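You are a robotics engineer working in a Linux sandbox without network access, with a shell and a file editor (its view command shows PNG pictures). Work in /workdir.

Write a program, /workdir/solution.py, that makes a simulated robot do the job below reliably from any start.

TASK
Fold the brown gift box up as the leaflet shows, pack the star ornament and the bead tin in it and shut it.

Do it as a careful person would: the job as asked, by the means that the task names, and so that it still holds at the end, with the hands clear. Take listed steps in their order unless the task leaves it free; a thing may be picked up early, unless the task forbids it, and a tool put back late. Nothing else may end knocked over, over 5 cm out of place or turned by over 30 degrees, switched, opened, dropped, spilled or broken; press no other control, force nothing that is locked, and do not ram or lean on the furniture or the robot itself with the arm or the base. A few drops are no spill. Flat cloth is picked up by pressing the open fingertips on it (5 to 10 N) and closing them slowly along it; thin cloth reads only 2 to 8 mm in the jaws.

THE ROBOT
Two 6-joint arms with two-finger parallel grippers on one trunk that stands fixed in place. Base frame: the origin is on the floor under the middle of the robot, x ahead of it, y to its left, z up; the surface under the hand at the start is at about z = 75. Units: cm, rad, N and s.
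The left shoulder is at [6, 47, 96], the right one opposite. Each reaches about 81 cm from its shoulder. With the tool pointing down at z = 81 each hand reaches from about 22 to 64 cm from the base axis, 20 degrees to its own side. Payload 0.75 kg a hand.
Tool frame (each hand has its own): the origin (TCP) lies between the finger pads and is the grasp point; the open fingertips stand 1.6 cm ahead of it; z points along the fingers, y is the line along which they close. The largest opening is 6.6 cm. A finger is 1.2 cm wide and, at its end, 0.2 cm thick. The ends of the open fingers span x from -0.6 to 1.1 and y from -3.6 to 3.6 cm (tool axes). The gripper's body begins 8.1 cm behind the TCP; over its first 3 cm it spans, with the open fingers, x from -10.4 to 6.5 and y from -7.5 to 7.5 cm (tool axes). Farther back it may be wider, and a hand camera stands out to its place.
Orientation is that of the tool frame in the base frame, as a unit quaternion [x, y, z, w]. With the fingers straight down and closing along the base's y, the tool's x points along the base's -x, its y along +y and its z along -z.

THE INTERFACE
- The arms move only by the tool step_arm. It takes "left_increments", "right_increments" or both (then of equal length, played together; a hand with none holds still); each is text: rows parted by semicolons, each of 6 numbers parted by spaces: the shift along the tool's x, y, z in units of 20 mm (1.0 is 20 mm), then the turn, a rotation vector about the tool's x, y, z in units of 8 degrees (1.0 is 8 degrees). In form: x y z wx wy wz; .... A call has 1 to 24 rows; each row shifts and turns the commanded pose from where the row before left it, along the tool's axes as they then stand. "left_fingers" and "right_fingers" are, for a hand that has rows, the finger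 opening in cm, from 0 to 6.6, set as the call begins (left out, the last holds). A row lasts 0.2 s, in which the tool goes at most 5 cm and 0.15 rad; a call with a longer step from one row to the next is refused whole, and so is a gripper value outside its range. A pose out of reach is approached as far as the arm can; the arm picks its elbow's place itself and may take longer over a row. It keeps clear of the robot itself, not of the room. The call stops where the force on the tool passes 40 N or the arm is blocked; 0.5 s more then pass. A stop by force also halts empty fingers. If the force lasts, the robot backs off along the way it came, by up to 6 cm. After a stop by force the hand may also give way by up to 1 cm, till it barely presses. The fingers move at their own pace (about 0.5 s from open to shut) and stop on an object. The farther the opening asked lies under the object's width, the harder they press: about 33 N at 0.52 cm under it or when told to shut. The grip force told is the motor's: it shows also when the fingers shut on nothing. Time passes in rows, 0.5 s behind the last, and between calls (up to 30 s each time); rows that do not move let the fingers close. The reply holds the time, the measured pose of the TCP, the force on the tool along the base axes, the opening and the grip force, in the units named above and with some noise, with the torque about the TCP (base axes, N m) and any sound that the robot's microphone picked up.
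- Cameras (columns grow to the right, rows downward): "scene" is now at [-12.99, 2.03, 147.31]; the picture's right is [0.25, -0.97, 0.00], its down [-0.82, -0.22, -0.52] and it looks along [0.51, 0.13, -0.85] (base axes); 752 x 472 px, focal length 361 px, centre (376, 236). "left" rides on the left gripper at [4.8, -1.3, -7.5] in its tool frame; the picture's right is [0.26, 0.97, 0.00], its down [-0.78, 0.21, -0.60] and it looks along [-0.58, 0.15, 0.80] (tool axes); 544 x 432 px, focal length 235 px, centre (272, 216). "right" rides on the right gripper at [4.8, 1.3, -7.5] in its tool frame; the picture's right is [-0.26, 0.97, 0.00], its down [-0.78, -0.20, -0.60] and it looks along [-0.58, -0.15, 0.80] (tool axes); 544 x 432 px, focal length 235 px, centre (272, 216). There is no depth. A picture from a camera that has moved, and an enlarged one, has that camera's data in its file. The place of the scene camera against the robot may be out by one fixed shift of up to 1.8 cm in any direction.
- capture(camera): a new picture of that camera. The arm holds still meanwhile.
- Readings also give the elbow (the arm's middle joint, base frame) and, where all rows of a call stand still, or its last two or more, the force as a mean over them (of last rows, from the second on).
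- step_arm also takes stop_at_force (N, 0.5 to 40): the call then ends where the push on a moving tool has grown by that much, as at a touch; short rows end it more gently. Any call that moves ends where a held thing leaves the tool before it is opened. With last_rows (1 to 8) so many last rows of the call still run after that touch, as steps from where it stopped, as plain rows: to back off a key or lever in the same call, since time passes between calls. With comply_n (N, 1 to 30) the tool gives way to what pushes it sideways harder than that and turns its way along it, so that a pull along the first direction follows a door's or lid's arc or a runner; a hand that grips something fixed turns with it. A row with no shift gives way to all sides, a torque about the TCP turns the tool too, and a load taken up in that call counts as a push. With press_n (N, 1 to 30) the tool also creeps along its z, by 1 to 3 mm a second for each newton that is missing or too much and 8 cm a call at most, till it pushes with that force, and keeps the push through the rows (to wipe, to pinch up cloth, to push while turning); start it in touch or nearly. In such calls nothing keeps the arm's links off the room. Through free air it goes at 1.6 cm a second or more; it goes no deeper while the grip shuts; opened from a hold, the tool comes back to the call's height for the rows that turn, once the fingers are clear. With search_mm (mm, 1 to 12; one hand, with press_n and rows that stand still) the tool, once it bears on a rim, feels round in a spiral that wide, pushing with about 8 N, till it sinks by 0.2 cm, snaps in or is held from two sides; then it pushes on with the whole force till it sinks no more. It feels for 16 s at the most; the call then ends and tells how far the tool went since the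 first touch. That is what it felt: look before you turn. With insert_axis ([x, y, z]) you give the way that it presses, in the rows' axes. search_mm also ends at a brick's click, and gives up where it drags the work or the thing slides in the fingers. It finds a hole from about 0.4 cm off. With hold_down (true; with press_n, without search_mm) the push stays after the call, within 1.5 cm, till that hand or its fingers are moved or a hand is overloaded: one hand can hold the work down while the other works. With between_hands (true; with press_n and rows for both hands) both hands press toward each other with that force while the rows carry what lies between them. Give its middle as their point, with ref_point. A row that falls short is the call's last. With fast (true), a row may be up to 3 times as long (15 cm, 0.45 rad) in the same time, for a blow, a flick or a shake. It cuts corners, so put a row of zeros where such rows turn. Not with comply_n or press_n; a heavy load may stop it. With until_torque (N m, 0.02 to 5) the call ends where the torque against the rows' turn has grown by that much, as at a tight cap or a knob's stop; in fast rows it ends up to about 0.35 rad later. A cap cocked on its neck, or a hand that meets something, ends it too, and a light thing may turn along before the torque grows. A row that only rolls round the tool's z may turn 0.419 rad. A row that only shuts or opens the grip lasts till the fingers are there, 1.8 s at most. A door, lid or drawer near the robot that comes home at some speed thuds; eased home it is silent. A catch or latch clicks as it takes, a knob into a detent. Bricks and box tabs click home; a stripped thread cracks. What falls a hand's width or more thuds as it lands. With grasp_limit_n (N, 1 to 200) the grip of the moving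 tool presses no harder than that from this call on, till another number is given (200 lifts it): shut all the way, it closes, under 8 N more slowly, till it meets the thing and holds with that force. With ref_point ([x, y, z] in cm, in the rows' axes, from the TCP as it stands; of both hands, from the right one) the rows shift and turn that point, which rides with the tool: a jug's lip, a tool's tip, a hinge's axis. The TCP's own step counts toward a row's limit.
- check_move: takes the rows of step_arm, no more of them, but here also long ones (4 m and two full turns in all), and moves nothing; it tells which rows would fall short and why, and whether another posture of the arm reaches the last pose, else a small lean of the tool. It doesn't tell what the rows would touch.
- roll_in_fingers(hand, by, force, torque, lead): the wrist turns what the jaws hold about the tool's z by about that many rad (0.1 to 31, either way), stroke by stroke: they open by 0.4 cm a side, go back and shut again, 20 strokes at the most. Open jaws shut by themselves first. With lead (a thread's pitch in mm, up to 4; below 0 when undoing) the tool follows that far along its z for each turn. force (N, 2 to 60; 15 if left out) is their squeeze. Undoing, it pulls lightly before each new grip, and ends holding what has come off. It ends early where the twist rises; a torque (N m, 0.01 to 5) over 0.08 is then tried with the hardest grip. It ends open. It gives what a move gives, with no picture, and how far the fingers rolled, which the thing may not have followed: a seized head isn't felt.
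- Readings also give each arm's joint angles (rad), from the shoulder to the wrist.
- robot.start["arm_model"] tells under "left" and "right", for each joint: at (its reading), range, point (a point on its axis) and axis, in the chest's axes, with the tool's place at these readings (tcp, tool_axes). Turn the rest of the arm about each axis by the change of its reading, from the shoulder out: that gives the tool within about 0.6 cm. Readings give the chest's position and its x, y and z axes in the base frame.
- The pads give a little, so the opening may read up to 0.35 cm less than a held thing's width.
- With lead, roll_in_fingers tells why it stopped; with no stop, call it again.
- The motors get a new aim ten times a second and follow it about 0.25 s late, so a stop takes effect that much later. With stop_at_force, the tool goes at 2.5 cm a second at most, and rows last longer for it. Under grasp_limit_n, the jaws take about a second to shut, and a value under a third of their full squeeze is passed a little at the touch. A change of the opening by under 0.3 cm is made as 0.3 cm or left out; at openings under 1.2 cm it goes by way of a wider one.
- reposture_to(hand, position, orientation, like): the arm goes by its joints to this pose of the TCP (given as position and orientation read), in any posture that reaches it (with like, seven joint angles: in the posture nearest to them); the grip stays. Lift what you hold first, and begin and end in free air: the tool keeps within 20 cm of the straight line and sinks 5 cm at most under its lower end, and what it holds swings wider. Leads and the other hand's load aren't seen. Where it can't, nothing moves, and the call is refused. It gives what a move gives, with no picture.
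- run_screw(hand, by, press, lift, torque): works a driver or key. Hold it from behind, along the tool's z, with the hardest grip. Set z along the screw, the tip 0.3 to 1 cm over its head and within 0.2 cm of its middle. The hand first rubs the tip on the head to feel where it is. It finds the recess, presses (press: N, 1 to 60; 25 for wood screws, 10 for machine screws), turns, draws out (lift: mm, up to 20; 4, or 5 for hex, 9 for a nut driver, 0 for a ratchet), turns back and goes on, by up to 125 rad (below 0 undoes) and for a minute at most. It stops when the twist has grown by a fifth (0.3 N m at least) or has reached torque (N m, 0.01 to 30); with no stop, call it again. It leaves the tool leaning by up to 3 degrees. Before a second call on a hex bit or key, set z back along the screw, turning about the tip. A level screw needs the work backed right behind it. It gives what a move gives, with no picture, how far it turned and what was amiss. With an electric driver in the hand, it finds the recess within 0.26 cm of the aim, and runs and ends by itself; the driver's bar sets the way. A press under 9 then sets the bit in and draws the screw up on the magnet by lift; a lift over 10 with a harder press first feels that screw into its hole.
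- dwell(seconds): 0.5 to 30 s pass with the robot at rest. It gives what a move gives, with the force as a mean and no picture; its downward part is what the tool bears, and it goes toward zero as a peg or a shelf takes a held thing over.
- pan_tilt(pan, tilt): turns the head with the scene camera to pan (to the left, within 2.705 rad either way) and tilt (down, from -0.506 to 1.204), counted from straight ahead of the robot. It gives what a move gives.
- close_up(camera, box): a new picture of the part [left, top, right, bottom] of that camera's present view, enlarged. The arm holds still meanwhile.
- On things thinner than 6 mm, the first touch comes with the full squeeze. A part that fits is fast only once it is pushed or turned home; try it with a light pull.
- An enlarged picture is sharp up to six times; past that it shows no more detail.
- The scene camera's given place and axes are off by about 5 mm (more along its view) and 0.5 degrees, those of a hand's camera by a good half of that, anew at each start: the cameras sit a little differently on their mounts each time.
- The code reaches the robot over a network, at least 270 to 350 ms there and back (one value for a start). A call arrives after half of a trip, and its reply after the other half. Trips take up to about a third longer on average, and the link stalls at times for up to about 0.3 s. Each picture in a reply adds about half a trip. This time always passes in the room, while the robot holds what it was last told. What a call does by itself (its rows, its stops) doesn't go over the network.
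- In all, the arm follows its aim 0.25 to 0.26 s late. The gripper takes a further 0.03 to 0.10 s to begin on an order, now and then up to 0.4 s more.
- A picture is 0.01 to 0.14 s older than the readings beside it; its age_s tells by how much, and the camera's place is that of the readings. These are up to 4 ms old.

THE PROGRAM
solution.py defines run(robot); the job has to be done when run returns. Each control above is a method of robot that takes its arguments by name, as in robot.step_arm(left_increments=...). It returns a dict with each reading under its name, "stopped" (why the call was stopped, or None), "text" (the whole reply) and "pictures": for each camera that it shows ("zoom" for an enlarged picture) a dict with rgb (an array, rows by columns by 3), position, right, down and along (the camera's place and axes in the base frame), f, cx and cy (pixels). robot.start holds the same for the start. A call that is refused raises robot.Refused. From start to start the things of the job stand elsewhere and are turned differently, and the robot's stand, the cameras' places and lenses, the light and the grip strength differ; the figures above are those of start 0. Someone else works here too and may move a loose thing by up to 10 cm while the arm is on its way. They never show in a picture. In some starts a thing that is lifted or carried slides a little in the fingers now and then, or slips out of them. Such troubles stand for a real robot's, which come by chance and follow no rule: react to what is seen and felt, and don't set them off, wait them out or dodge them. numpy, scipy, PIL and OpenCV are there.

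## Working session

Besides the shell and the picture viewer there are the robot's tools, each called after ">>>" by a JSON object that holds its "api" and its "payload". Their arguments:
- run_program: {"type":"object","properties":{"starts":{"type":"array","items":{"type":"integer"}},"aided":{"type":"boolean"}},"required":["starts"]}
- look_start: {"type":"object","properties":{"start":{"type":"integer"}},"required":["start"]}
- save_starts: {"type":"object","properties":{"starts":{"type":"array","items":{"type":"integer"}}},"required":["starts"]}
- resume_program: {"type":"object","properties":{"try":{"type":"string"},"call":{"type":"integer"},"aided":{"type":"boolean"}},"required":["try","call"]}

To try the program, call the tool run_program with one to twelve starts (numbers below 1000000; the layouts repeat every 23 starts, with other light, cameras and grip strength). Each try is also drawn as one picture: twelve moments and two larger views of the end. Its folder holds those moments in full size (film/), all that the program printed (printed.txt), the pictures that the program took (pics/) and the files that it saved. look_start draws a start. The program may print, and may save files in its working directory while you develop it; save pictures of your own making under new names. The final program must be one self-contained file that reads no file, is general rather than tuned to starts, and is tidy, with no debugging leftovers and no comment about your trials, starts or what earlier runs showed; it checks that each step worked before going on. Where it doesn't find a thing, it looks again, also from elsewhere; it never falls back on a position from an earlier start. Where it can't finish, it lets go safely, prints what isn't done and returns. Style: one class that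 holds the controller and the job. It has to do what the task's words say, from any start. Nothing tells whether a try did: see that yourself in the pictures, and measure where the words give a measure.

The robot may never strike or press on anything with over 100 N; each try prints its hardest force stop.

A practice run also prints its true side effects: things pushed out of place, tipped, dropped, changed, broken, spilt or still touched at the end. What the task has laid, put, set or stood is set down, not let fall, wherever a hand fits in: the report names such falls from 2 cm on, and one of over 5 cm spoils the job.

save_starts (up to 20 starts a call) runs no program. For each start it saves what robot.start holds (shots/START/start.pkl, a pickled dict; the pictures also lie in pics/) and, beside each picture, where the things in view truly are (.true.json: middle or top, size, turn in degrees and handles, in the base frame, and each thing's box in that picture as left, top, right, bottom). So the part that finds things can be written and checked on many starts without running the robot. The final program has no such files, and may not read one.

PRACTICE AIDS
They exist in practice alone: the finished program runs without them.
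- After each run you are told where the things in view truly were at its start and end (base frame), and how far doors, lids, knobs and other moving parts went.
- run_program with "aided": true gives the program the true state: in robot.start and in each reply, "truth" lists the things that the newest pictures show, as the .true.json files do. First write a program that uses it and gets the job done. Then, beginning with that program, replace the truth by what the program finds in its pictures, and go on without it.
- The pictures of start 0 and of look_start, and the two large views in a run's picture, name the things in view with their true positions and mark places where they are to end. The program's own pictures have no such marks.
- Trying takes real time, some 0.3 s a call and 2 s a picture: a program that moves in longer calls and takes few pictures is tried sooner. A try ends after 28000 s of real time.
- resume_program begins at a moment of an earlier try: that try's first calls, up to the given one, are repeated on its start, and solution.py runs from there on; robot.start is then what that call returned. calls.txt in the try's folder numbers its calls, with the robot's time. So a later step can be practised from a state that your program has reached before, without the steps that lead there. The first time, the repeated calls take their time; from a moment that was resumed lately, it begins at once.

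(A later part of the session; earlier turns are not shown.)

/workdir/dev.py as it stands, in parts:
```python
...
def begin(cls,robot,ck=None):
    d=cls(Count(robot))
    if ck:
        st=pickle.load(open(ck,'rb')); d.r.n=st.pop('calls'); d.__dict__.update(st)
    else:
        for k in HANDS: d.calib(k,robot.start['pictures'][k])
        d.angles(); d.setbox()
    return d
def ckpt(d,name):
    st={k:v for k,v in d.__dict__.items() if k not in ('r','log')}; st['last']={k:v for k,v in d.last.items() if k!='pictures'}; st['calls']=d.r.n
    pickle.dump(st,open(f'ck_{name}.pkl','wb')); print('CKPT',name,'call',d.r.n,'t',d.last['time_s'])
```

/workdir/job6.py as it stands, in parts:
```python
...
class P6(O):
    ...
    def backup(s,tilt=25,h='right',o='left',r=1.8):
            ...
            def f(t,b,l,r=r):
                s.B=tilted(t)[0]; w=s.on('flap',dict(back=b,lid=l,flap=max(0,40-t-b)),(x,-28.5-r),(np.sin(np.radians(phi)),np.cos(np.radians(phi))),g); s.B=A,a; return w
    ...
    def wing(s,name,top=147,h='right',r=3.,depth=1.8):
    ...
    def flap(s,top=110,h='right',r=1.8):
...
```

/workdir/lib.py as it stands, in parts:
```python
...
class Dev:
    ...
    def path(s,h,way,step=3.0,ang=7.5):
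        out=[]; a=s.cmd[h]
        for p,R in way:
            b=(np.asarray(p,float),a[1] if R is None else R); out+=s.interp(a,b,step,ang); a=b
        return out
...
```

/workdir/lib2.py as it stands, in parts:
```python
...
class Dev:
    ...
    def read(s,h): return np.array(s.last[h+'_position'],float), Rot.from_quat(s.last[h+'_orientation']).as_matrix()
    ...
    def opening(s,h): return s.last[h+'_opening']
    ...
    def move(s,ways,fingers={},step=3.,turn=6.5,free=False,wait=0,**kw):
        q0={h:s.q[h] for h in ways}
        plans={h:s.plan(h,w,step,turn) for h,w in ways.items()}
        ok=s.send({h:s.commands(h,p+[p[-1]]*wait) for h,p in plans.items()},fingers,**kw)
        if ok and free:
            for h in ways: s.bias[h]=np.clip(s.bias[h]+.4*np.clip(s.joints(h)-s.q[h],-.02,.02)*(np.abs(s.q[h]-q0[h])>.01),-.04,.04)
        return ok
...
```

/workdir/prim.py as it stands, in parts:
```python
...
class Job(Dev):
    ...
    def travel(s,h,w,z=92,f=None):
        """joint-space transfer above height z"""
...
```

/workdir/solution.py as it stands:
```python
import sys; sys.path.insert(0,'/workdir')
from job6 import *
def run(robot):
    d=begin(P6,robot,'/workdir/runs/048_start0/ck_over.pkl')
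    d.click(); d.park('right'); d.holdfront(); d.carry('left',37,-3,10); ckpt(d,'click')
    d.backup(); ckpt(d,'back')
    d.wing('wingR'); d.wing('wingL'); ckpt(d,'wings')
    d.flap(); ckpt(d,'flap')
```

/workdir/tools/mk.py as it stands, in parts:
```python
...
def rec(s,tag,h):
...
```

```bash
cd /workdir; cat job4.py job5.py job6.py
```

```text
from job3 import *
RECT={n:(p['poly'].min(0),p['poly'].max(0)) for n,p in BX.PANELS.items()}
def clearance(b,F,skip=()):
    m=99
    for n,(R,t) in F.items():
        if n in skip or (R[2,2]>.99 and t[2]<75.5 and t[2]>74.5): continue
        q=(b[:,:3]-t)@R; lo,hi=RECT[n]; d=np.c_[q[:,:2]-np.clip(q[:,:2],lo,hi),q[:,2]-.15]
        m=min(m,(np.linalg.norm(d,axis=1)-b[:,3]-.15).min())
    return m
class N(M):
    def holder(s,h,avoid,spots,F=8):
        best=None; Fr=BX.frames(s.B,s.ang)
        for i,(x,y) in enumerate(spots):
            p=s.W([x,y,.3]); d=unit((arm.SH[h]-p)*[1,1,0])
            for lean,turn,yaw in itertools.product((0,15,25,35),(-50,-25,0,25,50),range(0,360,45)):
                if lean==0 and turn: continue
                e=rot(UP,turn)@d; R=rot(np.cross(UP,e),lean)@frame(-UP,rot(UP,yaw)@e); w=(p-R@TIP,R)
                m=s.margin(h,[w,(w[0]+4*UP,R)])
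                if m<0: continue
                b=balls(h,w); low=(b[:11,2]-b[:11,3]).min()-75; c=clearance(b,Fr)
                cost=(y<-8)*5+i*.3+lean/40+30*max(0,.15-m)+.2*abs(s.ik(h,*w)[0][5])+max(0,3-gap(b,avoid))+max(0,4-low)+2*max(0,1.2-c)
                if best is None or cost<best[0]: best=cost,w,(x,y,lean,turn,yaw,m,gap(b,avoid),low,c)
        print('holder',h,np.array(best[2])); p,R=best[1]
        s.travel(h,(p+7*UP,R),f=0,z=88); s.locate(h)
        s.go(h,(p+.6*UP,R),(p,R),(p,R,(0,0,-F)),step=1.5)
    def frontup(s,pose,h='left',r=3.2,tot=106,up=48):
        c0=[s.ang[k] for k in ('front','top','inner')]; best=None; B0=s.B
        A=[(0,t,a-t) for a,t in zip(np.linspace(45,tot,5),(8,14,18,19,19))]; B=[(a,15,tot-15-a) for a in np.linspace(0,up,5)[1:]]; C=A+B
        for g,phi,x in itertools.product((1,-1),range(-30,31,5),(-1,0,1)):
            f=lambda c,r=r,F=(0,0,0),g=g,phi=phi,x=x:s.at(s.wall(c,r,x,.15),rot([1,0,0],max(sum(c),45)-90)@rot([0,1,0],phi)@frame(-UP,[0,g,0]),TIP,F)
            s.B=B0; P=[f(c0,8),f(c0),f(A[0]),f(A[1]),f(A[2])]; s.B=BX.pose2(*pose); Q=[f(c) for c in C[2:]]
            m=s.margin(h,P+Q); cost=abs(phi)/20+abs(x)/5+30*max(0,.12-m)+.3*abs(s.ik(h,*P[0][:2])[0][5])
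            if best is None or cost<best[0]: best=cost,m,f,(g,phi,x),Q
        _,m,f,info,Q=best; print('frontup',m,info); s.B=B0
        s.travel(h,f(c0,8),f=2.2,z=86); s.locate(h)
        s.settle(h,f(c0,5.8)); s.go(h,f(c0),step=1.5); s.grip(h,0,3,grasp_limit_n=200); s.rec('held',h)
        s.go(h,*[f(c) for c in A[:3]],step=1); s.carry(h,*pose,lift=.1); s.rec('carried',h)
        s.go(h,*[f(c,F=(0,0,-3)) for c in A[3:]],step=1)
        s.holder(other(h),np.vstack([balls(h,w) for w in Q+[s.at([0,7.8,2],DOWN,TIP)]]),[(0,0),(0,-2),(0,-4),(0,-11)],12); s.rec('curled',h)
        s.go(h,*[f(c,F=np.array([0,-np.sin(np.radians(c[0])),np.cos(np.radians(c[0]))])*5) for c in B],step=1); s.r.dwell(seconds=2.5); s.rec('top',h)
        e=(24,10,46); s.go(h,f(e),step=1); s.go(h,f(e),f(e),f(e,8),f=2.5,free=True); s.rec('rest',h)
    def roll(s,stage,h='left',r=3.7):
        c0=[s.ang[k] for k in ('front','top','inner')]; best=None; a0,t0,i0=c0
        steps=[((50,t0,i0),45,5.6,0,0),((66,t0+2,58),42,5.6,1,0),((80,t0+3,64),34,5.6,1,1),((85,t0+5,78),24,5.6,0,2),((86,t0+7,95),15,5.4,0,4),((86,t0+8,112),9,None,0,4),((87,t0+10,128),4,None,0,3),((88,t0+14,140),0,None,0,2),((89,55,118),0,None,0,2),((90,90,90),0,None,0,0)]
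        for g,phi,x in itertools.product((1,-1),range(-30,31,10),(-3,0,3)):
            tool=lambda lean,g=g,phi=phi:rot([1,0,0],-lean)@rot([0,1,0],phi)@frame(-UP,[0,g,0])
            def f(c,lean,w,Fy=0,Fz=0,off=(0,0,0),g=g,tool=tool,x=x):
                P=s.wall(c,r,x)+off
                if w is None:
                    l=np.radians(lean); a=np.radians(c[0]); u=np.array([np.cos(l),-np.sin(l)]); n=np.array([np.sin(a),-np.cos(a)]); top=[8.15,.15]+5.11*np.array([np.cos(a),np.sin(a)])+.15*n
                    w=min(6.2,(top-P[1:])@n/(n@u)) if lean<90-c[0] else (top-P[1:])@u
                return s.at(P,tool(lean),TIP-[0,g*w/2,0],(0,-Fy,-Fz)),w
            def e(a,F=0,d=0,tool=tool,x=x):
                u=np.array([0,np.cos(np.radians(a)),np.sin(np.radians(a))]); n=np.array([0,u[2],-u[1]])
                return s.at([x,8.15,.15]+(4.4+d)*u+.25*n,tool(45),TIP,-F*n)
            P=[e(12,0,3),e(12),e(50),e(86)]+[f(*k)[0] for k in steps]; m=s.margin(h,P); cost=abs(phi)/20+abs(x)/5+30*max(0,.12-m)+.3*abs(s.ik(h,*P[0][:2])[0][5])
            if best is None or cost<best[0]: best=cost,m,f,e,(g,phi,x)
        _,m,f,e,info=best; print('roll',m,info)
        if stage==1:
            b=max(a0-8,9); p,R,_=e(b,0,4.5)
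            s.travel(h,(p+3*UP,R),f=0,z=86); s.locate(h); s.settle(h,e(b,0,3.5),e(b,0,1.5)); s.go(h,e(b))
            s.go(h,*[e(a,F) for a,F in zip(np.linspace(a0,86,8),(1,4,5,5,5,5,5,5))],step=1); s.r.dwell(seconds=3); s.rec('up',h)
            s.go(h,e(70,3),e(55),e(40),e(40,0,3.5),free=True); s.rec('rest',h); return
        s.settle(h,f(*steps[0],off=(0,1.5,0))[0],f=5.6)
        for k in steps:
            w,o=f(*k); s.go(h,w,f=o,step=1,turn=4,grasp_limit_n=200); s.rec('%s %.1f'%(np.round(k[0]),o),h)
        s.grip(h,0,3); s.rec('shut',h)
        s.go(h,f(*steps[-1][:3])[0],f=2.5,wait=2); s.lift(h,9); s.rec('rest',h)
    def ear2(s,name,h,f,top,hold=4,sa=86):
        s.travel(h,f(s.ang[name],-3),f=2.5,z=86); s.locate(h); e0=s.ang[name]
        s.settle(h,f(e0,-.7)); s.go(h,f(e0),step=1.5); s.grip(h,0,3,grasp_limit_n=200)
        s.go(h,*[f(e,sa=sa) for e in np.linspace(e0,top,12)]); s.r.dwell(seconds=hold)
        s.go(h,*[f(e,sa=sa) for e in np.linspace(top,88,6)]); s.go(h,f(86,sa=84),f(86,sa=84),f(86,-3,sa=84),f=2.5,free=True); s.rec('rest',h)
    def overside(s,name,top=147,press=16,r=4.2,hold=4):
        gx=1 if name[-1]=='L' else -1; best=None; a0=s.ang[name]
        for h,g,pos,phi in itertools.product(HANDS,(1,-1),(-5,0,5),range(-35,36,7)):
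            z=(-gx*np.cos(np.radians(phi)),np.sin(np.radians(phi)))
            f=lambda a,r=r,F=0,g=g,pos=pos,z=z:s.on(name,{name:a},(gx*(7.65+r),pos),z,g,(0,0,-F),{name:min(a,133)})
            m=s.margin(h,[f(a0,7)]+[f(a) for a in np.linspace(a0,top,9)]); cost=abs(phi)/20+abs(pos)/12+30*max(0,.12-m)+.3*abs(s.ik(h,*f(90)[:2])[0][5])
            if best is None or cost<best[0]: best=cost,m,h,f,(g,pos,phi)
        _,m,h,f,info=best; print(name,h,m,info)
        s.clear(h); s.travel(h,f(a0,8),f=2.5,z=88); s.locate(h); a0=s.ang[name]
        s.settle(h,f(a0,5.8)); s.go(h,f(a0),step=1.5); s.grip(h,0,3,grasp_limit_n=200)
        s.go(h,*[f(a) for a in np.linspace(a0,130,7)],f(138,F=8),f(top,F=press),wait=2); s.rec('top',h)
        s.go(h,f(138,F=8),*[f(a) for a in np.linspace(130,95,5)]); s.r.dwell(seconds=hold)
        s.go(h,f(87)); s.go(h,f(86),f(86),f(86,8),f=2.5,free=True); s.rec('rest',h)
    def upright(s,h='right',F=14):
        def spots(ang,k):
            Fr=BX.frames((np.eye(3),np.zeros(3)),ang)
            return [Fr['bear'+n][0]@[g*(11.55+k[i]),-13.52+1.92*k[i],.15]+Fr['bear'+n][1] for i,(n,g) in enumerate((('L',1),('R',-1)))]
        def fit():
            k=np.zeros(2)
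            for it in range(6): k=np.clip(k+(3.4-np.abs(np.array(spots(s.ang,k))[:,0]))/2,0,1)
            return k
        def pose(side,g,lean,dz=0,F=0):
            a,b=spots({**s.ang,**({} if side is None else dict(sideL=side,sideR=side))},fit()); u=unit(a-b)
            return s.at((a+b)/2+dz*UP,rot(u,lean)@frame(-UP,g*u),TIP,(0,0,-F)),np.linalg.norm(a-b)-.2
        best=None; left=balls('left',s.at([0,7.8,1.6],DOWN,TIP))
        for g,lean in itertools.product((1,-1),(0,5,10,15,20)):
            w=pose(90,g,lean)[0]; m=s.margin(h,[w,pose(None,g,lean,4)[0]]); c=gap(balls(h,w),left); cost=lean/20+30*max(0,.12-m)+max(0,3-c)
            if best is None or cost<best[0]: best=cost,g,lean,m,c
        _,g,lean,m,c=best; print('upright',best,fit())
        s.travel(h,pose(None,g,lean,4)[0],f=6.6,z=86); s.locate(h,'up0'); s.settle(h,pose(None,g,lean,.8)[0]); s.rec('over',h)
        p,R,_=pose(None,g,lean)[0]; D=lambda dz,F:(p-dz*UP,R,(0,0,-F))
        s.go(h,D(0,0),D(0,F),step=.4,wait=1); s.rec('on',h)
        a=(s.ang['sideL']+s.ang['sideR'])/2; n=int(np.ceil((92-a)/3))
        for k in range(1,n+1):
            t=np.radians(92-a)*k/n; s.go(h,D(4.6*t,F),f=6.6-2*4.6*t,wait=1,grasp_limit_n=7); s.rec('close %d'%k,h)
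from job4 import *
def ballsv(h,p,R):
    c=p[...,None,:]+BODY[:,:3]@np.swapaxes(R,-1,-2); q=ikv(h,p,R)[0]; a=q[...,1]+arm.CRANK
    e=arm.SH[h]+arm.UPPER*np.stack([np.sin(a)*np.cos(q[...,0]),np.sin(a)*np.sin(q[...,0]),np.cos(a)],-1)
    fore=c[...,10:11,:]+(e[...,None,:]-c[...,10:11,:])*np.array([.2,.4,.6,.8,1])[:,None]
    return np.concatenate([c,fore],-2)
RAD=np.r_[BODY[:,3],[3.8]*5]
class O(N):
    def presses(s,h,spots):
        L=[(P,lean,turn,yaw) for P in spots for lean in (0,15,25,35,45) for turn in range(0,360 if lean else 1,30) for yaw in range(0,360,45)]
        R=np.array([s.B[0]@rot(rot(UP,t)@[1,0,0],l)@frame(-UP,rot(UP,y)@[0,1,0]) for _,l,t,y in L]); p=np.array([s.W(k[0]) for k in L])-R@TIP
        m=marginv(h,np.stack([p,p+3*UP],1)-s.cal(h)[1],np.stack([R,R],1)); ok=m>.08
        return [k for k,o in zip(L,ok) if o],p[ok],R[ok],m[ok]
    def roll2(s,h='left',r=3.7):
        c0=[s.ang[k] for k in ('front','top','inner')]; best=None; a0,t0,i0=c0; o=other(h)
        steps=[((50,t0,i0),45,5.6,0,0),((68,t0+2,58),42,5.6,1,0),((82,t0+3,64),34,5.6,1,1),((87,t0+5,78),24,5.6,0,2),((88,t0+7,95),15,5.4,0,3),((88,t0+8,112),9,None,0,3),((88,t0+10,128),4,None,0,3),((89,t0+14,138),0,None,0,2),((90,35,130),0,None,0,2),((90,55,125),0,None,0,0)]
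        L,pp,RR,mm=s.presses(o,[(x,7.65,5.8) for x in (-6,-4,4,6)]); C=np.stack([ballsv(o,pp+k*UP,RR) for k in (0,2.5)],1).reshape(len(L),-1,3); rad=np.tile(RAD,2)
        base=np.array([k[1]/30 for k in L])+30*np.maximum(0,.15-mm)+.1*np.abs(ikv(o,pp,RR)[0][:,5]); hold=balls(o,s.goal(o))
        for g,phi,x in itertools.product((1,-1),range(-30,31,10),(-5,-2.5,0,2.5,5)):
            tool=lambda lean,g=g,phi=phi:rot([1,0,0],-lean)@rot([0,1,0],phi)@frame(-UP,[0,g,0])
            def f(c,lean,w,Fy=0,Fz=0,off=(0,0,0),g=g,tool=tool,x=x):
                P=s.wall(c,r,x)+off
                if w is None:
                    l=np.radians(lean); a=np.radians(c[0]); u=np.array([np.cos(l),-np.sin(l)]); n=np.array([np.sin(a),-np.cos(a)]); top=[8.15,.15]+5.11*np.array([np.cos(a),np.sin(a)])+.15*n
                    w=min(6.2,(top-P[1:])@n/(n@u)) if lean<90-c[0] else (top-P[1:])@u
                return s.at(P,tool(lean),TIP-[0,g*w/2,0],(0,-Fy,-Fz)),w
            P=[f(*k)[0] for k in steps]; m=s.margin(h,P)
            if m<0: continue
            b=balls(h,P[-1]); G=(np.linalg.norm(C[:,:,None]-b[:,:3],axis=-1)-rad[:,None]-b[:,3]).min((1,2)); c=base+2*np.maximum(0,2.5-G); i=c.argmin()
            cost=c[i]+abs(phi)/30+30*max(0,.12-m)+.1*abs(s.ik(h,*P[0][:2])[0][5])+2*max(0,2.5-gap(b,hold))
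            if best is None or cost<best[0]: best=cost,m,f,(g,phi,x,L[i],G[i],mm[i],gap(b,hold)),pp[i],RR[i]
        _,m,f,info,p,R=best; print('roll',m,info)
        s.travel(h,f(*steps[0],off=(0,2.5,.5))[0],f=5.6,z=84); s.locate(h); s.settle(h,f(*steps[0],off=(0,1.2,0))[0])
        for k in steps:
            w,u=f(*k); s.go(h,w,f=u,step=1,turn=4,grasp_limit_n=200); s.rec('%s %.1f'%(np.round(k[0]),u),h)
        s.grip(h,0,3); s.rec('shut',h); ckpt(s,'shut')
        q,Q=s.goal(o); s.go(o,(q,Q),(q+3*UP,Q),free=True); s.rec('free',h)
        s.travel(o,(p+2.5*UP-6*s.V([0,1,0]),R),f=0,z=85); s.go(o,(p+2.5*UP,R),free=True); s.locate(o,'pr'); s.settle(o,(p+.7*UP,R)); s.rec('over',o); ckpt(s,'over')
        for F in (8,14,20,25): s.go(o,(p-.02*F*UP,R,(0,0,-F)),wait=1); s.rec('F%d'%F,o)
        s.grip(h,1.5,3); s.rec('eased',o); s.grip(h,0,3); s.rec('shut',o)
        s.go(o,(p,R),(p+3*UP,R),free=True); s.rec('up',o)
        s.grip(h,3,3); s.rec('open',o)
from job5 import *
class P6(O):
    fixed=False
    def setbox(s):
        if not s.fixed: super().setbox()
    def choose(s,tag,h,options,make,avoid=None):
        best=None
        for k in itertools.product(*options):
            f,P,cost=make(*k); m=s.margin(h,P)
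            if m<-.3: continue
            q6=np.array([s.ik(h,*w[:2])[0][5] for w in P])
            if len(P)>1 and np.abs(np.diff(q6)).max()>2.5: m=-1
            G=9 if avoid is None else gap(np.vstack([balls(h,w) for w in P]),avoid)
            if os.environ.get('V'): print(k,'%.2f %.1f %.1f'%(m,G,cost),np.abs(q6).max())
            c=cost+30*max(0,.15-m)+.1*np.abs(q6).max()+2*max(0,2.5-G)
            if best is None or c<best[0]: best=c,f,k,m,G,cost
        print(tag,h,best[2],'margin %.2f gap %.1f cost %.1f'%best[3:]); return best[1]
    def click(s,h='left',o='right'):
        p,R=s.goal(o); p=p-.7*UP; q,Q=s.goal(h)
        s.go(o,(p,R),(p-.4*UP,R,(0,0,-15)),wait=1)
        s.go(h,(q-.3*UP,Q,(0,0,-6)),f=0,grasp_limit_n=11,wait=4)
        for F in (22,30): s.go(o,(p-.4*UP,R,(0,0,-F)),wait=4)
        s.go(o,(p,R),(p+3*UP,R),free=True); s.go(h,(q-.3*UP,Q),f=2,wait=1); s.rec('clicked',o)
    def holdfront(s,x=0,h='left'):
        def make(g,phi,x):
            f=lambda z,F=0:s.at([x,7.82,z],rot([0,1,0],phi)@frame(-UP,[0,g,0]),TIP,(0,0,-F))
            return f,[f(8),f(2)],abs(phi)/20+abs(x)/5+abs(s.ik(h,*f(2)[:2])[0][5]-s.q[h][5])/3
        f=s.choose('hold',h,((1,-1),range(-30,31,10),(-3,0,3)),make)
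        s.lift(h,6,f=2.5); s.go(h,f(8),free=True); s.locate(h); s.settle(h,f(6.2)); s.go(h,f(2),step=1.5); s.grip(h,0,3,grasp_limit_n=200); s.rec('front held',h)
    def backup(s,tilt=25,h='right',o='left',r=1.8):
        A,a=s.B; q,Q=s.goal(o); e=s.W([0,8.3,0])
        def tilted(t): T=rot(A[:,0],-t); return (T@A,T@(a-e)+e),(T@(q-e)+e,T@Q)
        path=[(tilt*(1-k),45*k,0) for k in np.linspace(0,1,9)]; more=[(0,60,0),(0,75,0),(0,91,3)]; lid=[(0,75,22),(0,56,45)]
        def make(g,phi,x):
            def f(t,b,l,r=r):
                s.B=tilted(t)[0]; w=s.on('flap',dict(back=b,lid=l,flap=max(0,40-t-b)),(x,-28.5-r),(np.sin(np.radians(phi)),np.cos(np.radians(phi))),g); s.B=A,a; return w
            return f,[f(*path[0],7)]+[f(*k) for k in path[::2]+more+lid],abs(phi)/20+abs(x)/5
        f=s.choose('backup',h,((1,-1),range(-30,31,10),(-3,0,3)),make,balls(o,(q,Q)))
        s.travel(h,f(*path[0],9),f=4,z=98); s.fixed=True
        s.go(o,*[tilted(t)[1] for t in np.linspace(0,tilt,6)],turn=4); s.B=tilted(tilt)[0]; s.rec('tilted',h); s.B=A,a
        s.go(h,f(*path[0],5.5),f(*path[0]),step=1.5); s.grip(h,0,3,grasp_limit_n=200); s.rec('held',h)
        s.move({h:[f(*k) for k in path],o:[tilted(k[0])[1] for k in path]},step=9,turn=20); s.fixed=False; s.rec('down',h)
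        s.go(h,*[f(*k) for k in more],step=2.5); s.r.dwell(seconds=3); s.rec('top',h)
        s.go(h,*[f(*k) for k in lid],step=2.5); s.r.dwell(seconds=2); s.rec('lid',h); s.go(h,f(0,52,19),step=2.5); s.go(h,f(0,52,19),f(0,52,19),f(0,52,19,8),f=3.5,free=True); s.rec('rest',h)
    def wing(s,name,top=147,h='right',r=3.,depth=1.8):
        gx=1 if name[-1]=='L' else -1
        def make(g,psi):
            z=(-gx*np.sin(np.radians(psi)),np.cos(np.radians(psi)))
            f=lambda w,d=depth:s.on(name,{name:w},(gx*(7.18+r)+z[0]*(d-depth),-26.6+depth+z[1]*(d-depth)),z,g)
            c=clearance(balls(h,f(top))[:13],BX.frames(s.B,s.ang),(name,))
            return f,[f(0,-3)]+[f(w) for w in np.linspace(0,top,7)]+[f(86,-3)],psi/30+3*max(0,.3-c)
        f=s.choose(name,h,((1,-1),(0,8,16,24,32)),make,balls(other(h),s.goal(other(h))))
        s.travel(h,f(s.ang[name],-3),f=3,z=100); s.locate(h,name); e0=s.ang[name]
        s.settle(h,f(e0,-.7)); s.go(h,f(e0),step=1.5); s.grip(h,0,3,grasp_limit_n=200); s.rec('held',h)
        g=f; B=s.B; keep=dict(s.ang)
        s.go(h,*[f(e) for e in np.linspace(e0,top,12)]); s.r.dwell(seconds=4); s.rec('top',h); s.B=B; s.ang.update(keep)
        s.go(h,*[f(e) for e in np.linspace(top,88,6)]); s.go(h,f(86),f(86),f(86,-3),f=2.5,free=True); s.rec('rest',h)
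    def flap(s,top=110,h='right',r=1.8):
        b0,l0,f0=s.ang['back'],s.ang['lid'],s.ang['flap']
        path=[(b0,l0,f0),(b0-5,l0-5,30),(b0-12,l0-12,60),(35,3,85),(33,0,top)]; back=[(35,3,85),(45,10,68),(58,22,64),(52,19,64)]
        def make(g,phi,x):
            f=lambda b,l,a,r=r:s.on('flap',dict(back=b,lid=l,flap=a),(x,-28.5-r),(np.sin(np.radians(phi)),np.cos(np.radians(phi))),g)
            return f,[f(*path[0],7)]+[f(*k) for k in path+back]+[f(*back[-1],7)],abs(phi)/20+abs(x)/5
        f=s.choose('flap',h,((1,-1),range(-40,41,10),(-3,0,3)),make,balls(other(h),s.goal(other(h))))
        s.travel(h,f(*path[0],7),f=3,z=102); s.locate(h,'flap')
        s.settle(h,f(*path[0],5)); s.go(h,f(*path[0]),step=1.5); s.grip(h,0,3,grasp_limit_n=200); s.rec('held',h)
        s.go(h,*[f(*k) for k in path],step=2); s.r.dwell(seconds=4); s.rec('top',h)
        s.go(h,*[f(*k) for k in back],step=2); s.go(h,f(*back[-1]),f(*back[-1]),f(*back[-1],7),f=3,free=True); s.rec('rest',h)
```

```bash
cd /workdir; cat runs/051_start0/printed.txt | cut -c1-260; cat tools/ov.py tools/mk.py tools/mock.py tools/mont.py; python tools/mont.py m.png 3 runs/051_start0/r5[2-7].png
```

```text
TEXT ['heard: click, click']
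clicked box [36.2, -7.2, 75.2] -166.0 0 front=89 top=88 inner=91 sideL=89 bearL=79 sideR=91 bearR=78 op 0.0 3.8 miss [-0.1  -0.1   0.01]
hold left (1, 0, 0) margin 0.31 gap 9.0 cost 0.1
front held box [36.3, -7.2, 75.1] -166.0 0 front=90 top=88 inner=93 sideL=89 bearL=79 sideR=91 bearR=78 op 0.86 33.0 miss [0.11 0.07 0.12]
CKPT click call 296 t 554.1
backup right (1, 0, 0) margin 0.48 gap 5.0 cost 0.0
tilted box [36.9, -2.3, 78.6] -170.0 25 front=90 top=88 inner=93 back=-2 sideL=89 bearL=79 sideR=91 bearR=78 op 4.02 0.0 miss [-0.28  0.32 -0.01]
held box [36.9, -2.3, 78.7] -170.0 25 front=90 top=88 inner=93 lid=-2 sideL=89 bearL=79 sideR=91 bearR=78 op 0.0 25.4 miss [ 0.1   0.28 -0.13]
down box [37.3, -3.1, 75.2] -170.0 0 front=90 top=88 inner=93 sideL=89 fearL=90 bearL=79 sideR=91 bearR=78 op 0.0 25.6 miss [-0.14  0.28 -0.09]
top box [37.3, -3.1, 75.2] -170.0 0 front=90 top=88 inner=93 sideL=89 bearL=79 sideR=91 bearR=78 op 0.0 25.8 miss [-0.1   0.14 -0.15]
lid box [37.3, -3.2, 75.2] -170.0 0 front=90 top=88 inner=93 sideL=89 bearL=79 sideR=91 bearR=78 op 0.0 26.3 miss [ 0.17  0.09 -0.03]
rest box [37.3, -3.2, 75.2] -170.0 0 front=90 top=88 inner=93 sideL=89 bearL=79 sideR=91 bearR=78 op 3.51 0.0 miss [ 0.04  0.01 -0.28]
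CKPT back call 313 t 584.6
Traceback (most recent call last):
  File "solution.py", line 7, in run
    d.wing('wingR'); d.wing('wingL'); ckpt(d,'wings')
    ~~~~~~^^^^^^^^^
  File "/workdir/job6.py", line 52, in wing
    f=s.choose(name,h,((1,-1),(0,8,16,24,32)),make,balls(other(h),s.goal(other(h))))
  File "/workdir/job6.py", line 17, in choose
    print(tag,h,best[2],'margin %.2f gap %.1f cost %.1f'%best[3:]); return best[1]
                ~~~~^^^
TypeError: 'NoneType' object is not subscriptable
"""overlay of the model on recorded hand pictures: ov.py run n1 n2 ..."""
import sys,pickle; sys.path.insert(0,'/workdir')
import numpy as np,cv2,box as BX
out=[]
for n in sys.argv[2:]:
    d=pickle.load(open(f'{sys.argv[1]}/r{int(n):02d}.pkl','rb')); c=dict(d['cam'],rgb=cv2.imread(f'{sys.argv[1]}/r{int(n):02d}.png'))
    im=BX.draw(BX.frames(d['B'],d['ang']),c,1.5); cv2.putText(im,d['tag'],(5,20),0,.7,(0,255,255),2); out.append(im)
while len(out)%2: out.append(out[0]*0)
cv2.imwrite('m.png',np.vstack([np.hstack(out[i:i+2]) for i in range(0,len(out),2)]))
import sys,os; sys.path.insert(0,'/workdir')
import tools.mock as MK, lib2, pickle, runpy, re
ck=re.search(r"'(/workdir/runs/.*?pkl)'",open('/workdir/solution.py').read())[1]; st=pickle.load(open(ck,'rb'))
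r=MK.Robot(0); r.now.update(st['last'])
for h in lib2.HANDS: r.now[h+'_position']=st['cmd'][h][0].tolist(); r.now[h+'_orientation']=lib2.Rot.from_matrix(st['cmd'][h][1]).as_quat().tolist()
lib2.Dev.locate=lambda s,*a,**k:None
def rec(s,tag,h):
    f=sys._getframe(1); fn=f.f_code.co_name; f=f.f_locals; name=f['S'].name if 'S' in f else f.get('name')
    if fn=='click': s.ang.update(front=90,top=90,inner=90)
    elif fn=='backup': s.ang.update(back=50,lid=18) if tag=='rest' else 0
    elif fn=='flap': s.ang.update(flap=64) if tag=='rest' else 0
    elif fn=='wing': s.ang.update({name:85}) if tag=='rest' else 0
    elif fn=='frontup' and tag=='rest': s.ang.update(front=22,top=10,inner=45)
    elif name=='inner': s.ang.update(top=14,inner=14)
    elif name and tag in ('rolled','gathered','top'): s.ang[name]={'rolled':25,'gathered':51,'top':82}[tag]
lib2.Dev.rec=rec; os.makedirs('/tmp/mock',exist_ok=True); os.chdir('/tmp/mock')
runpy.run_path('/workdir/solution.py')['run'](r); print('time',r.t)
"""kinematic dry run: python tools/mock.py start"""
import sys,os,pickle,json,runpy; sys.path.insert(0,'/workdir')
import numpy as np
from scipy.spatial.transform import Rotation as Rot
from tools.lay import truth
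class Robot:
    class Refused(Exception): pass
    def __init__(s,n):
        s.start=pickle.load(open(f'/workdir/shots/{n}/start.pkl','rb')); s.T=list(truth(n).values()); s.start['truth']=s.T
        s.now={k:v for k,v in s.start.items() if k!='pictures'}; s.now['text']='time_s'; s.t=0
    def step_arm(s,**a):
        for h in ('left','right'):
            if h+'_increments' in a:
                p=np.array(s.now[h+'_position']); R=Rot.from_quat(s.now[h+'_orientation']); rows=a[h+'_increments'].split(';'); assert len(rows)<=24
                for r in rows:
                    v=np.array(r.split(),float); assert np.linalg.norm(v[:3])<2.5 and np.linalg.norm(v[3:])*8<8.59
                    p=p+R.apply(2*v[:3]); R=R*Rot.from_rotvec(np.radians(8*v[3:]))
                s.now[h+'_position']=p.tolist(); s.now[h+'_orientation']=R.as_quat().tolist()
                if h+'_fingers' in a: assert 0<=a[h+'_fingers']<=6.6; s.now[h+'_opening']=max(.2,a[h+'_fingers'])
        s.t+=len(rows)*.2+.85; return dict(s.now)
    def capture(s,camera): s.t+=.5; return dict(s.now,pictures={camera:s.start['pictures'][camera]})
    def dwell(s,seconds): s.t+=seconds; return dict(s.now)
if __name__=='__main__':
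    import lib2; os.makedirs('/tmp/mock',exist_ok=True); os.chdir('/tmp/mock')
    lib2.Dev.locate=lambda s,*a,**k:s.ang.update({k:0 for k in lib2.BX.PANELS if k not in s.ang})
    def rec(s,tag,h):
        v={'rolled':25,'gathered':51,'top':82}.get(tag)
        f=sys._getframe(1).f_locals; name=f['S'].name if 'S' in f else f.get('name')
        if v: s.ang[name]=v
    lib2.Dev.rec=rec
    for n in sys.argv[1:]:
        r=Robot(int(n)); runpy.run_path('/workdir/solution.py')['run'](r); print('time',r.t)
import sys
from PIL import Image
# usage: mont.py out ncols [rot] files...
out=sys.argv[1]; n=int(sys.argv[2]); fs=sys.argv[3:]
rot=0
if fs[0]=='rot': rot=180; fs=fs[1:]
a=[Image.open(f).convert('RGB').rotate(rot) for f in fs]
w=max(i.width for i in a); h=max(i.height for i in a)
im=Image.new('RGB',(w*n,h*((len(a)+n-1)//n)))
for k,i in enumerate(a): im.paste(i,((k%n)*w,(k//n)*h))
im.save(out)
```

```bash
cd /workdir; python tools/ov.py runs/051_start0 52 53 54 57; cp m.png m2.png; ls runs/051_start0/film
```

```text
00_522s.png
01_522s.png
02_550s.png
03_550s.png
04_550s.png
05_550s.png
06_580s.png
07_580s.png
08_580s.png
09_580s.png
10_585s.png
11_585s.png
```

View /workdir/m2.png

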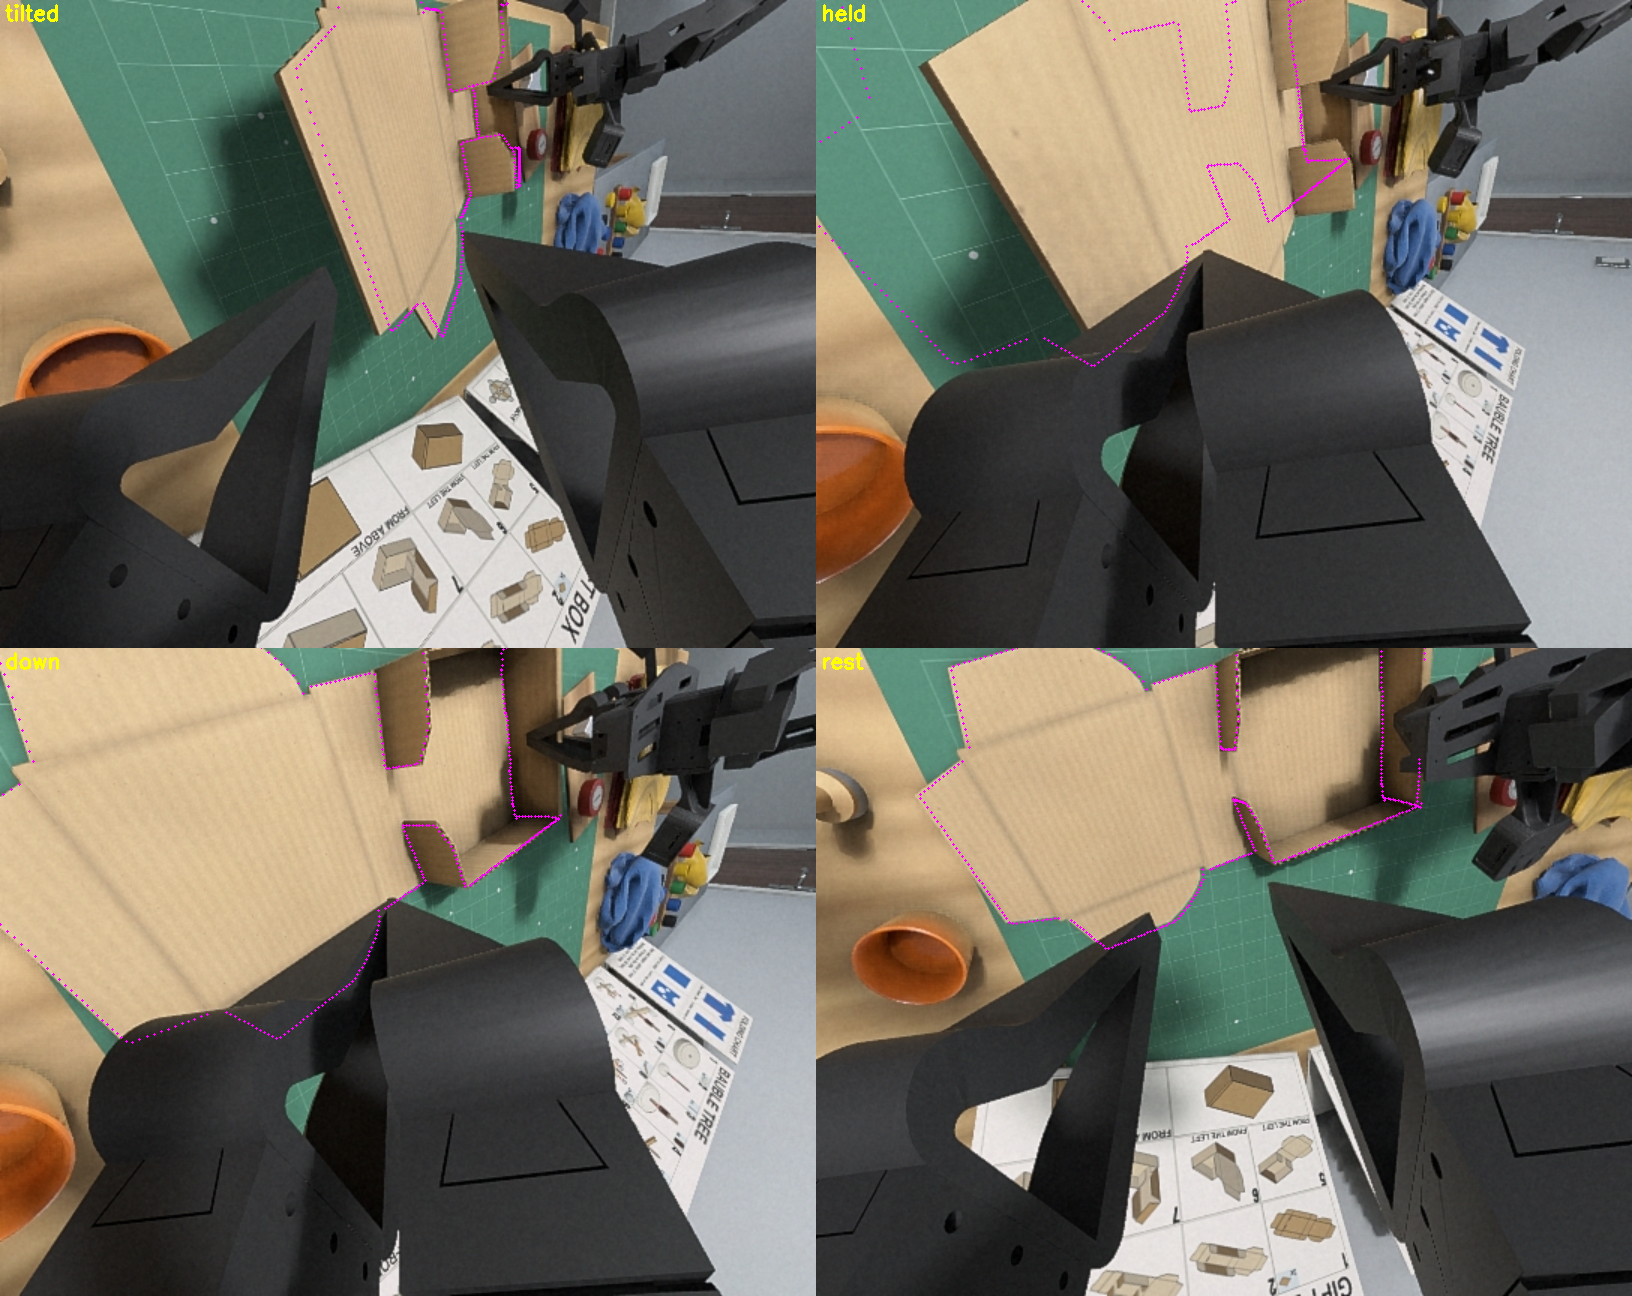

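View /workdir/runs/051_start0/film.png

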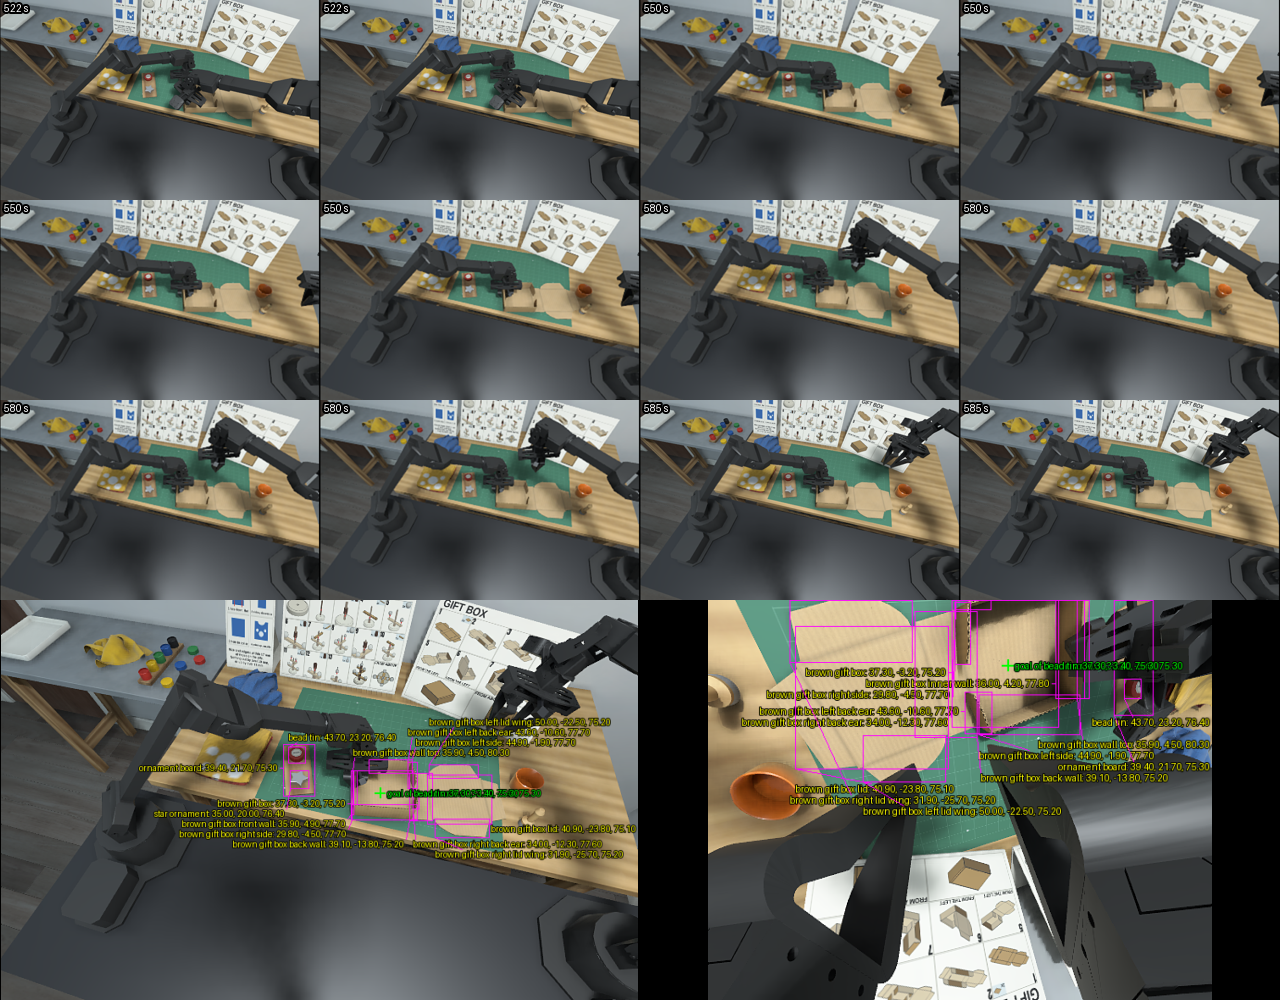

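```bash
cd /workdir; python - <<'E'
import re
s=open('job6.py').read()
s=s.replace("flap=max(0,40-t-b))","flap=0)")
s=s.replace("path=[(tilt*(1-k),45*k,0) for k in np.linspace(0,1,9)]","path=[(tilt*(1-k),47*k-2,0) for k in np.linspace(0,1,9)]")
s=s.replace("s.travel(h,f(*path[0],9),f=4,z=98)","s.travel(h,f(*path[0],9),f=6.4,z=98)")
s=s.replace("s.rec('held',h)\n        s.move({h","s.rec('held',h); assert s.opening(h)>.1\n        s.move({h")
open('job6.py','w').write(s)
E
cat > solution.py <<'E'
import sys; sys.path.insert(0,'/workdir')
from job6 import *
def run(robot):
    d=begin(P6,robot,'/workdir/runs/051_start0/ck_click.pkl')
    d.backup(); ckpt(d,'back')
    d.wing('wingR'); d.wing('wingL'); ckpt(d,'wings')
    d.flap(); ckpt(d,'flap')
E
python tools/mk.py 2>&1 | grep -v taken | tail -20
```

```text
backup right (1, 0, 0) margin 0.48 gap 5.0 cost 0.0
CKPT back call 307 t 554.1
wingR right (1, 16) margin 0.15 gap 13.1 cost 0.5
wingL right (1, 8) margin 0.39 gap 11.4 cost 1.6
CKPT wings call 329 t 554.1
flap right (1, 20, 0) margin 0.34 gap 3.3 cost 1.0
CKPT flap call 340 t 554.1
time 102.94999999999999
```

>>> {"api": "resume_program", "payload": {"try": "051_start0", "call": 296, "aided": true}}

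```text
start 0: the program ran to its end; ended at 675 s after 62 calls; force stops 0; side effects: gift box front is still touched; gift box inner is still touched; picture: runs/052_start0/film.png
truly, at the start (base frame, cm): brown gift box middle [42.7, -3.7, 75.1], turned 168.0 degrees; star ornament middle [35.1, 19.8, 76.4], turned -58.0 degrees; brown gift box inside top [42.7, -3.9, 75.3], turned 168.0 degrees; bead tin middle [43.7, 23.2, 76.4], turned -68.0 degrees; brown gift box right back ear middle [30.6, -12.1, 75.1], turned to 0.0 degrees (shut 90.0, open 0.0); ornament board middle [39.5, 21.5, 75.3], turned -68.0 degrees; brown gift box right side middle [32.7, -1.6, 75.1], turned to -0.0 degrees (shut 90.0, open 0.0); brown gift box right front ear middle [35.0, 8.9, 75.1], turned to -0.0 degrees (shut 90.0, open 0.0); brown gift box back wall middle [40.5, -14.2, 75.1], turned to -0.0 degrees (shut 90.0, open 0.0); brown gift box inner wall middle [46.1, 12.4, 75.1], turned to 0.0 degrees (shut 90.0, open 0.0); brown gift box right lid wing middle [29.4, -22.6, 75.1], turned to 0.0 degrees (shut 90.0, open 0.0); brown gift box wall top middle [45.5, 9.6, 75.1], turned to -0.0 degrees (shut 90.0, open 0.0); brown gift box front wall middle [44.9, 6.8, 75.1], turned to -0.0 degrees (shut 90.0, open 0.0); folded yellow t-shirt middle [40.0, 41.5, 78.1], turned -89.0 degrees; brown gift box lid middle [38.4, -24.2, 75.1], turned to 0.0 degrees (shut 90.0, open 0.0); folded red t-shirt middle [41.0, 41.9, 76.0], turned -91.0 degrees
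truly, at the end (base frame, cm): brown gift box middle [37.3, -3.4, 75.2], turned -170.0 degrees; star ornament middle [35.0, 20.0, 76.4], turned -60.0 degrees; brown gift box inside top [37.3, -3.6, 75.4], turned -170.0 degrees; bead tin middle [43.7, 23.2, 76.4], turned -70.0 degrees; brown gift box inner wall middle [36.0, 4.0, 77.9], turned to 108.2 degrees (shut 90.0, open 0.0); brown gift box front wall middle [35.9, 4.7, 77.7], turned to 89.9 degrees (shut 90.0, open 0.0); brown gift box wall top middle [35.9, 4.4, 80.4], turned to 72.0 degrees (shut 90.0, open 0.0); brown gift box left side middle [44.8, -2.1, 77.8], turned to 88.7 degrees (shut 90.0, open 0.0); brown gift box right side middle [29.7, -4.7, 77.8], turned to 88.7 degrees (shut 90.0, open 0.0); brown gift box left back ear middle [43.4, -10.5, 77.9], turned to 84.1 degrees (shut 90.0, open 0.0); brown gift box right back ear middle [33.9, -12.2, 77.9], turned to 85.0 degrees (shut 90.0, open 0.0); ornament board middle [39.4, 21.7, 75.3], turned -70.0 degrees; brown gift box back wall middle [39.1, -14.0, 75.6], turned to 5.2 degrees (shut 90.0, open 0.0); brown gift box left lid wing middle [48.0, -21.0, 81.6], turned to 79.3 degrees (shut 90.0, open 0.0); brown gift box lid flap middle [41.8, -29.6, 85.7], turned to 56.3 degrees (shut 90.0, open 0.0); brown gift box right lid wing middle [33.2, -23.5, 81.6], turned to 83.3 degrees (shut 90.0, open 0.0)
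truly, parts that move: brown gift box right back ear turns from 90 (shut) to 0 (open) degrees: 0 at the start, 0 to 85.1 on the way, 85 at the end; brown gift box right side turns from 90 (shut) to 0 (open) degrees: -0 at the start, -0 to 91.8 on the way, 88.7 at the end; brown gift box right front ear turns from 90 (shut) to 0 (open) degrees: -0 at the start, -0 to -0 on the way, -0 at the end; brown gift box back wall turns from 90 (shut) to 0 (open) degrees: -0 at the start, -1.7 to 40.5 on the way, 5.2 at the end; brown gift box inner wall turns from 90 (shut) to 0 (open) degrees: 0 at the start, 0 to 121.2 on the way, 108.2 at the end; brown gift box right lid wing turns from 90 (shut) to 0 (open) degrees: 0 at the start, 0 to 142.8 on the way, 83.3 at the end; brown gift box wall top turns from 90 (shut) to 0 (open) degrees: -0 at the start, -0 to 89.7 on the way, 72 at the end; brown gift box front wall turns from 90 (shut) to 0 (open) degrees: -0 at the start, -0 to 90.5 on the way, 89.9 at the end
miss [-0.37  0.18  0.03]
held box [37.0, -2.3, 78.7] -170.0 25 front=90 top=88 inner=93 sideL=89 bearL=79 sideR=91 bearR=78 op 0.2 33.6 miss [ 0.09  0.37 -0.3 ]
down box [37.1, -3.4, 75.7] -171.0 3 front=90 top=88 inner=93 lid=30 flap=-6 sideL=89 fearL=90 bearL=79 sideR=89 bearR=80 op 0.2 33.3 miss [-0.07  0.01 -0.29]
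top box [37.4, -3.4, 76.4] -170.0 7 front=90 top=83 inner=97 back=38 lid=62 flap=-12 sideL=89 bearL=85 sideR=89 bearR=85 op 0.2 32.9 miss [ 0.43 -0.81 -0.81]
lid box [37.4, -3.3, 75.9] -170.0 4 front=90 top=80 inner=100 back=40 lid=60 flap=-4 sideL=89 bearL=85 sideR=89 bearR=85 op 0.2 34.1 miss [ 0.36 -0.11 -0.17]
rest box [37.1, -3.4, 75.3] -170.0 1 front=90 top=76 inner=104 back=14 lid=31 sideL=89 bearL=84 sideR=89 bearR=85 op 3.47 0.0 miss [ 0.05  0.17 -0.29]
CKPT back call 313 t 585.7
wingR right (1, 16) margin 0.32 gap 20.4 cost 0.5
held box [37.2, -3.3, 75.2] -170.0 0 front=90 top=76 inner=105 lid=32 sideL=89 bearL=84 sideR=89 bearR=85 op 0.2 33.0 miss [0.12 0.06 0.04]
top box [37.4, -3.2, 75.2] -170.0 0 front=90 top=76 inner=105 back=15 lid=29 flap=-19 sideL=89 bearL=84 sideR=89 bearR=85 wingR=143 op 0.23 33.4 miss [ 0.01 -0.27 -0.23]
rest box [37.4, -3.1, 75.1] -170.0 0 front=90 top=76 inner=105 back=15 lid=30 flap=-8 sideL=89 bearL=84 sideR=89 bearR=85 wingR=83 op 2.5 0.1 miss [ 0.25 -0.4  -0.05]
wingL right (-1, 8) margin 0.16 gap 20.3 cost 0.3
held box [37.4, -3.2, 75.1] -170.0 0 front=90 top=76 inner=105 lid=31 flap=-8 sideL=89 bearL=84 sideR=89 bearR=85 wingR=83 op 0.2 33.4 miss [-0.33  0.01 -0.24]
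top box [37.2, -3.4, 75.4] -170.0 2 front=90 top=76 inner=105 back=24 lid=12 flap=-17 sideL=89 bearL=84 wingL=136 sideR=89 bearR=85 wingR=83 op 0.39 33.0 miss [ 0.4  -1.01  0.02]
rest box [37.2, -3.3, 75.2] -170.0 0 front=90 top=75 inner=105 lid=21 flap=-8 sideL=89 bearL=84 wingL=79 sideR=89 bearR=85 wingR=83 op 2.5 0.1 miss [-0.14 -0.4   0.03]
CKPT wings call 343 t 643.3
flap right (1, 10, 0) margin 0.17 gap 2.5 cost 0.5
held box [37.2, -3.3, 75.1] -170.0 0 front=90 top=75 inner=105 lid=24 flap=-9 sideL=89 fearL=90 wingL=79 sideR=89 wingR=83 op 0.2 33.1 miss [0.03 0.12 0.1 ]
top box [37.3, -3.4, 75.3] -170.0 1 front=90 top=75 inner=105 back=11 lid=30 flap=99 sideL=89 bearL=84 wingL=79 sideR=89 bearR=85 wingR=83 op 0.2 32.6 miss [0.22 0.71 0.39]
rest box [37.3, -3.4, 75.2] -170.0 1 front=90 top=72 inner=108 back=5 flap=56 sideL=89 bearL=84 wingL=79 sideR=89 bearR=85 wingR=83 op 2.96 0.1 miss [0.21 0.23 0.45]
CKPT flap call 358 t 674.2
```

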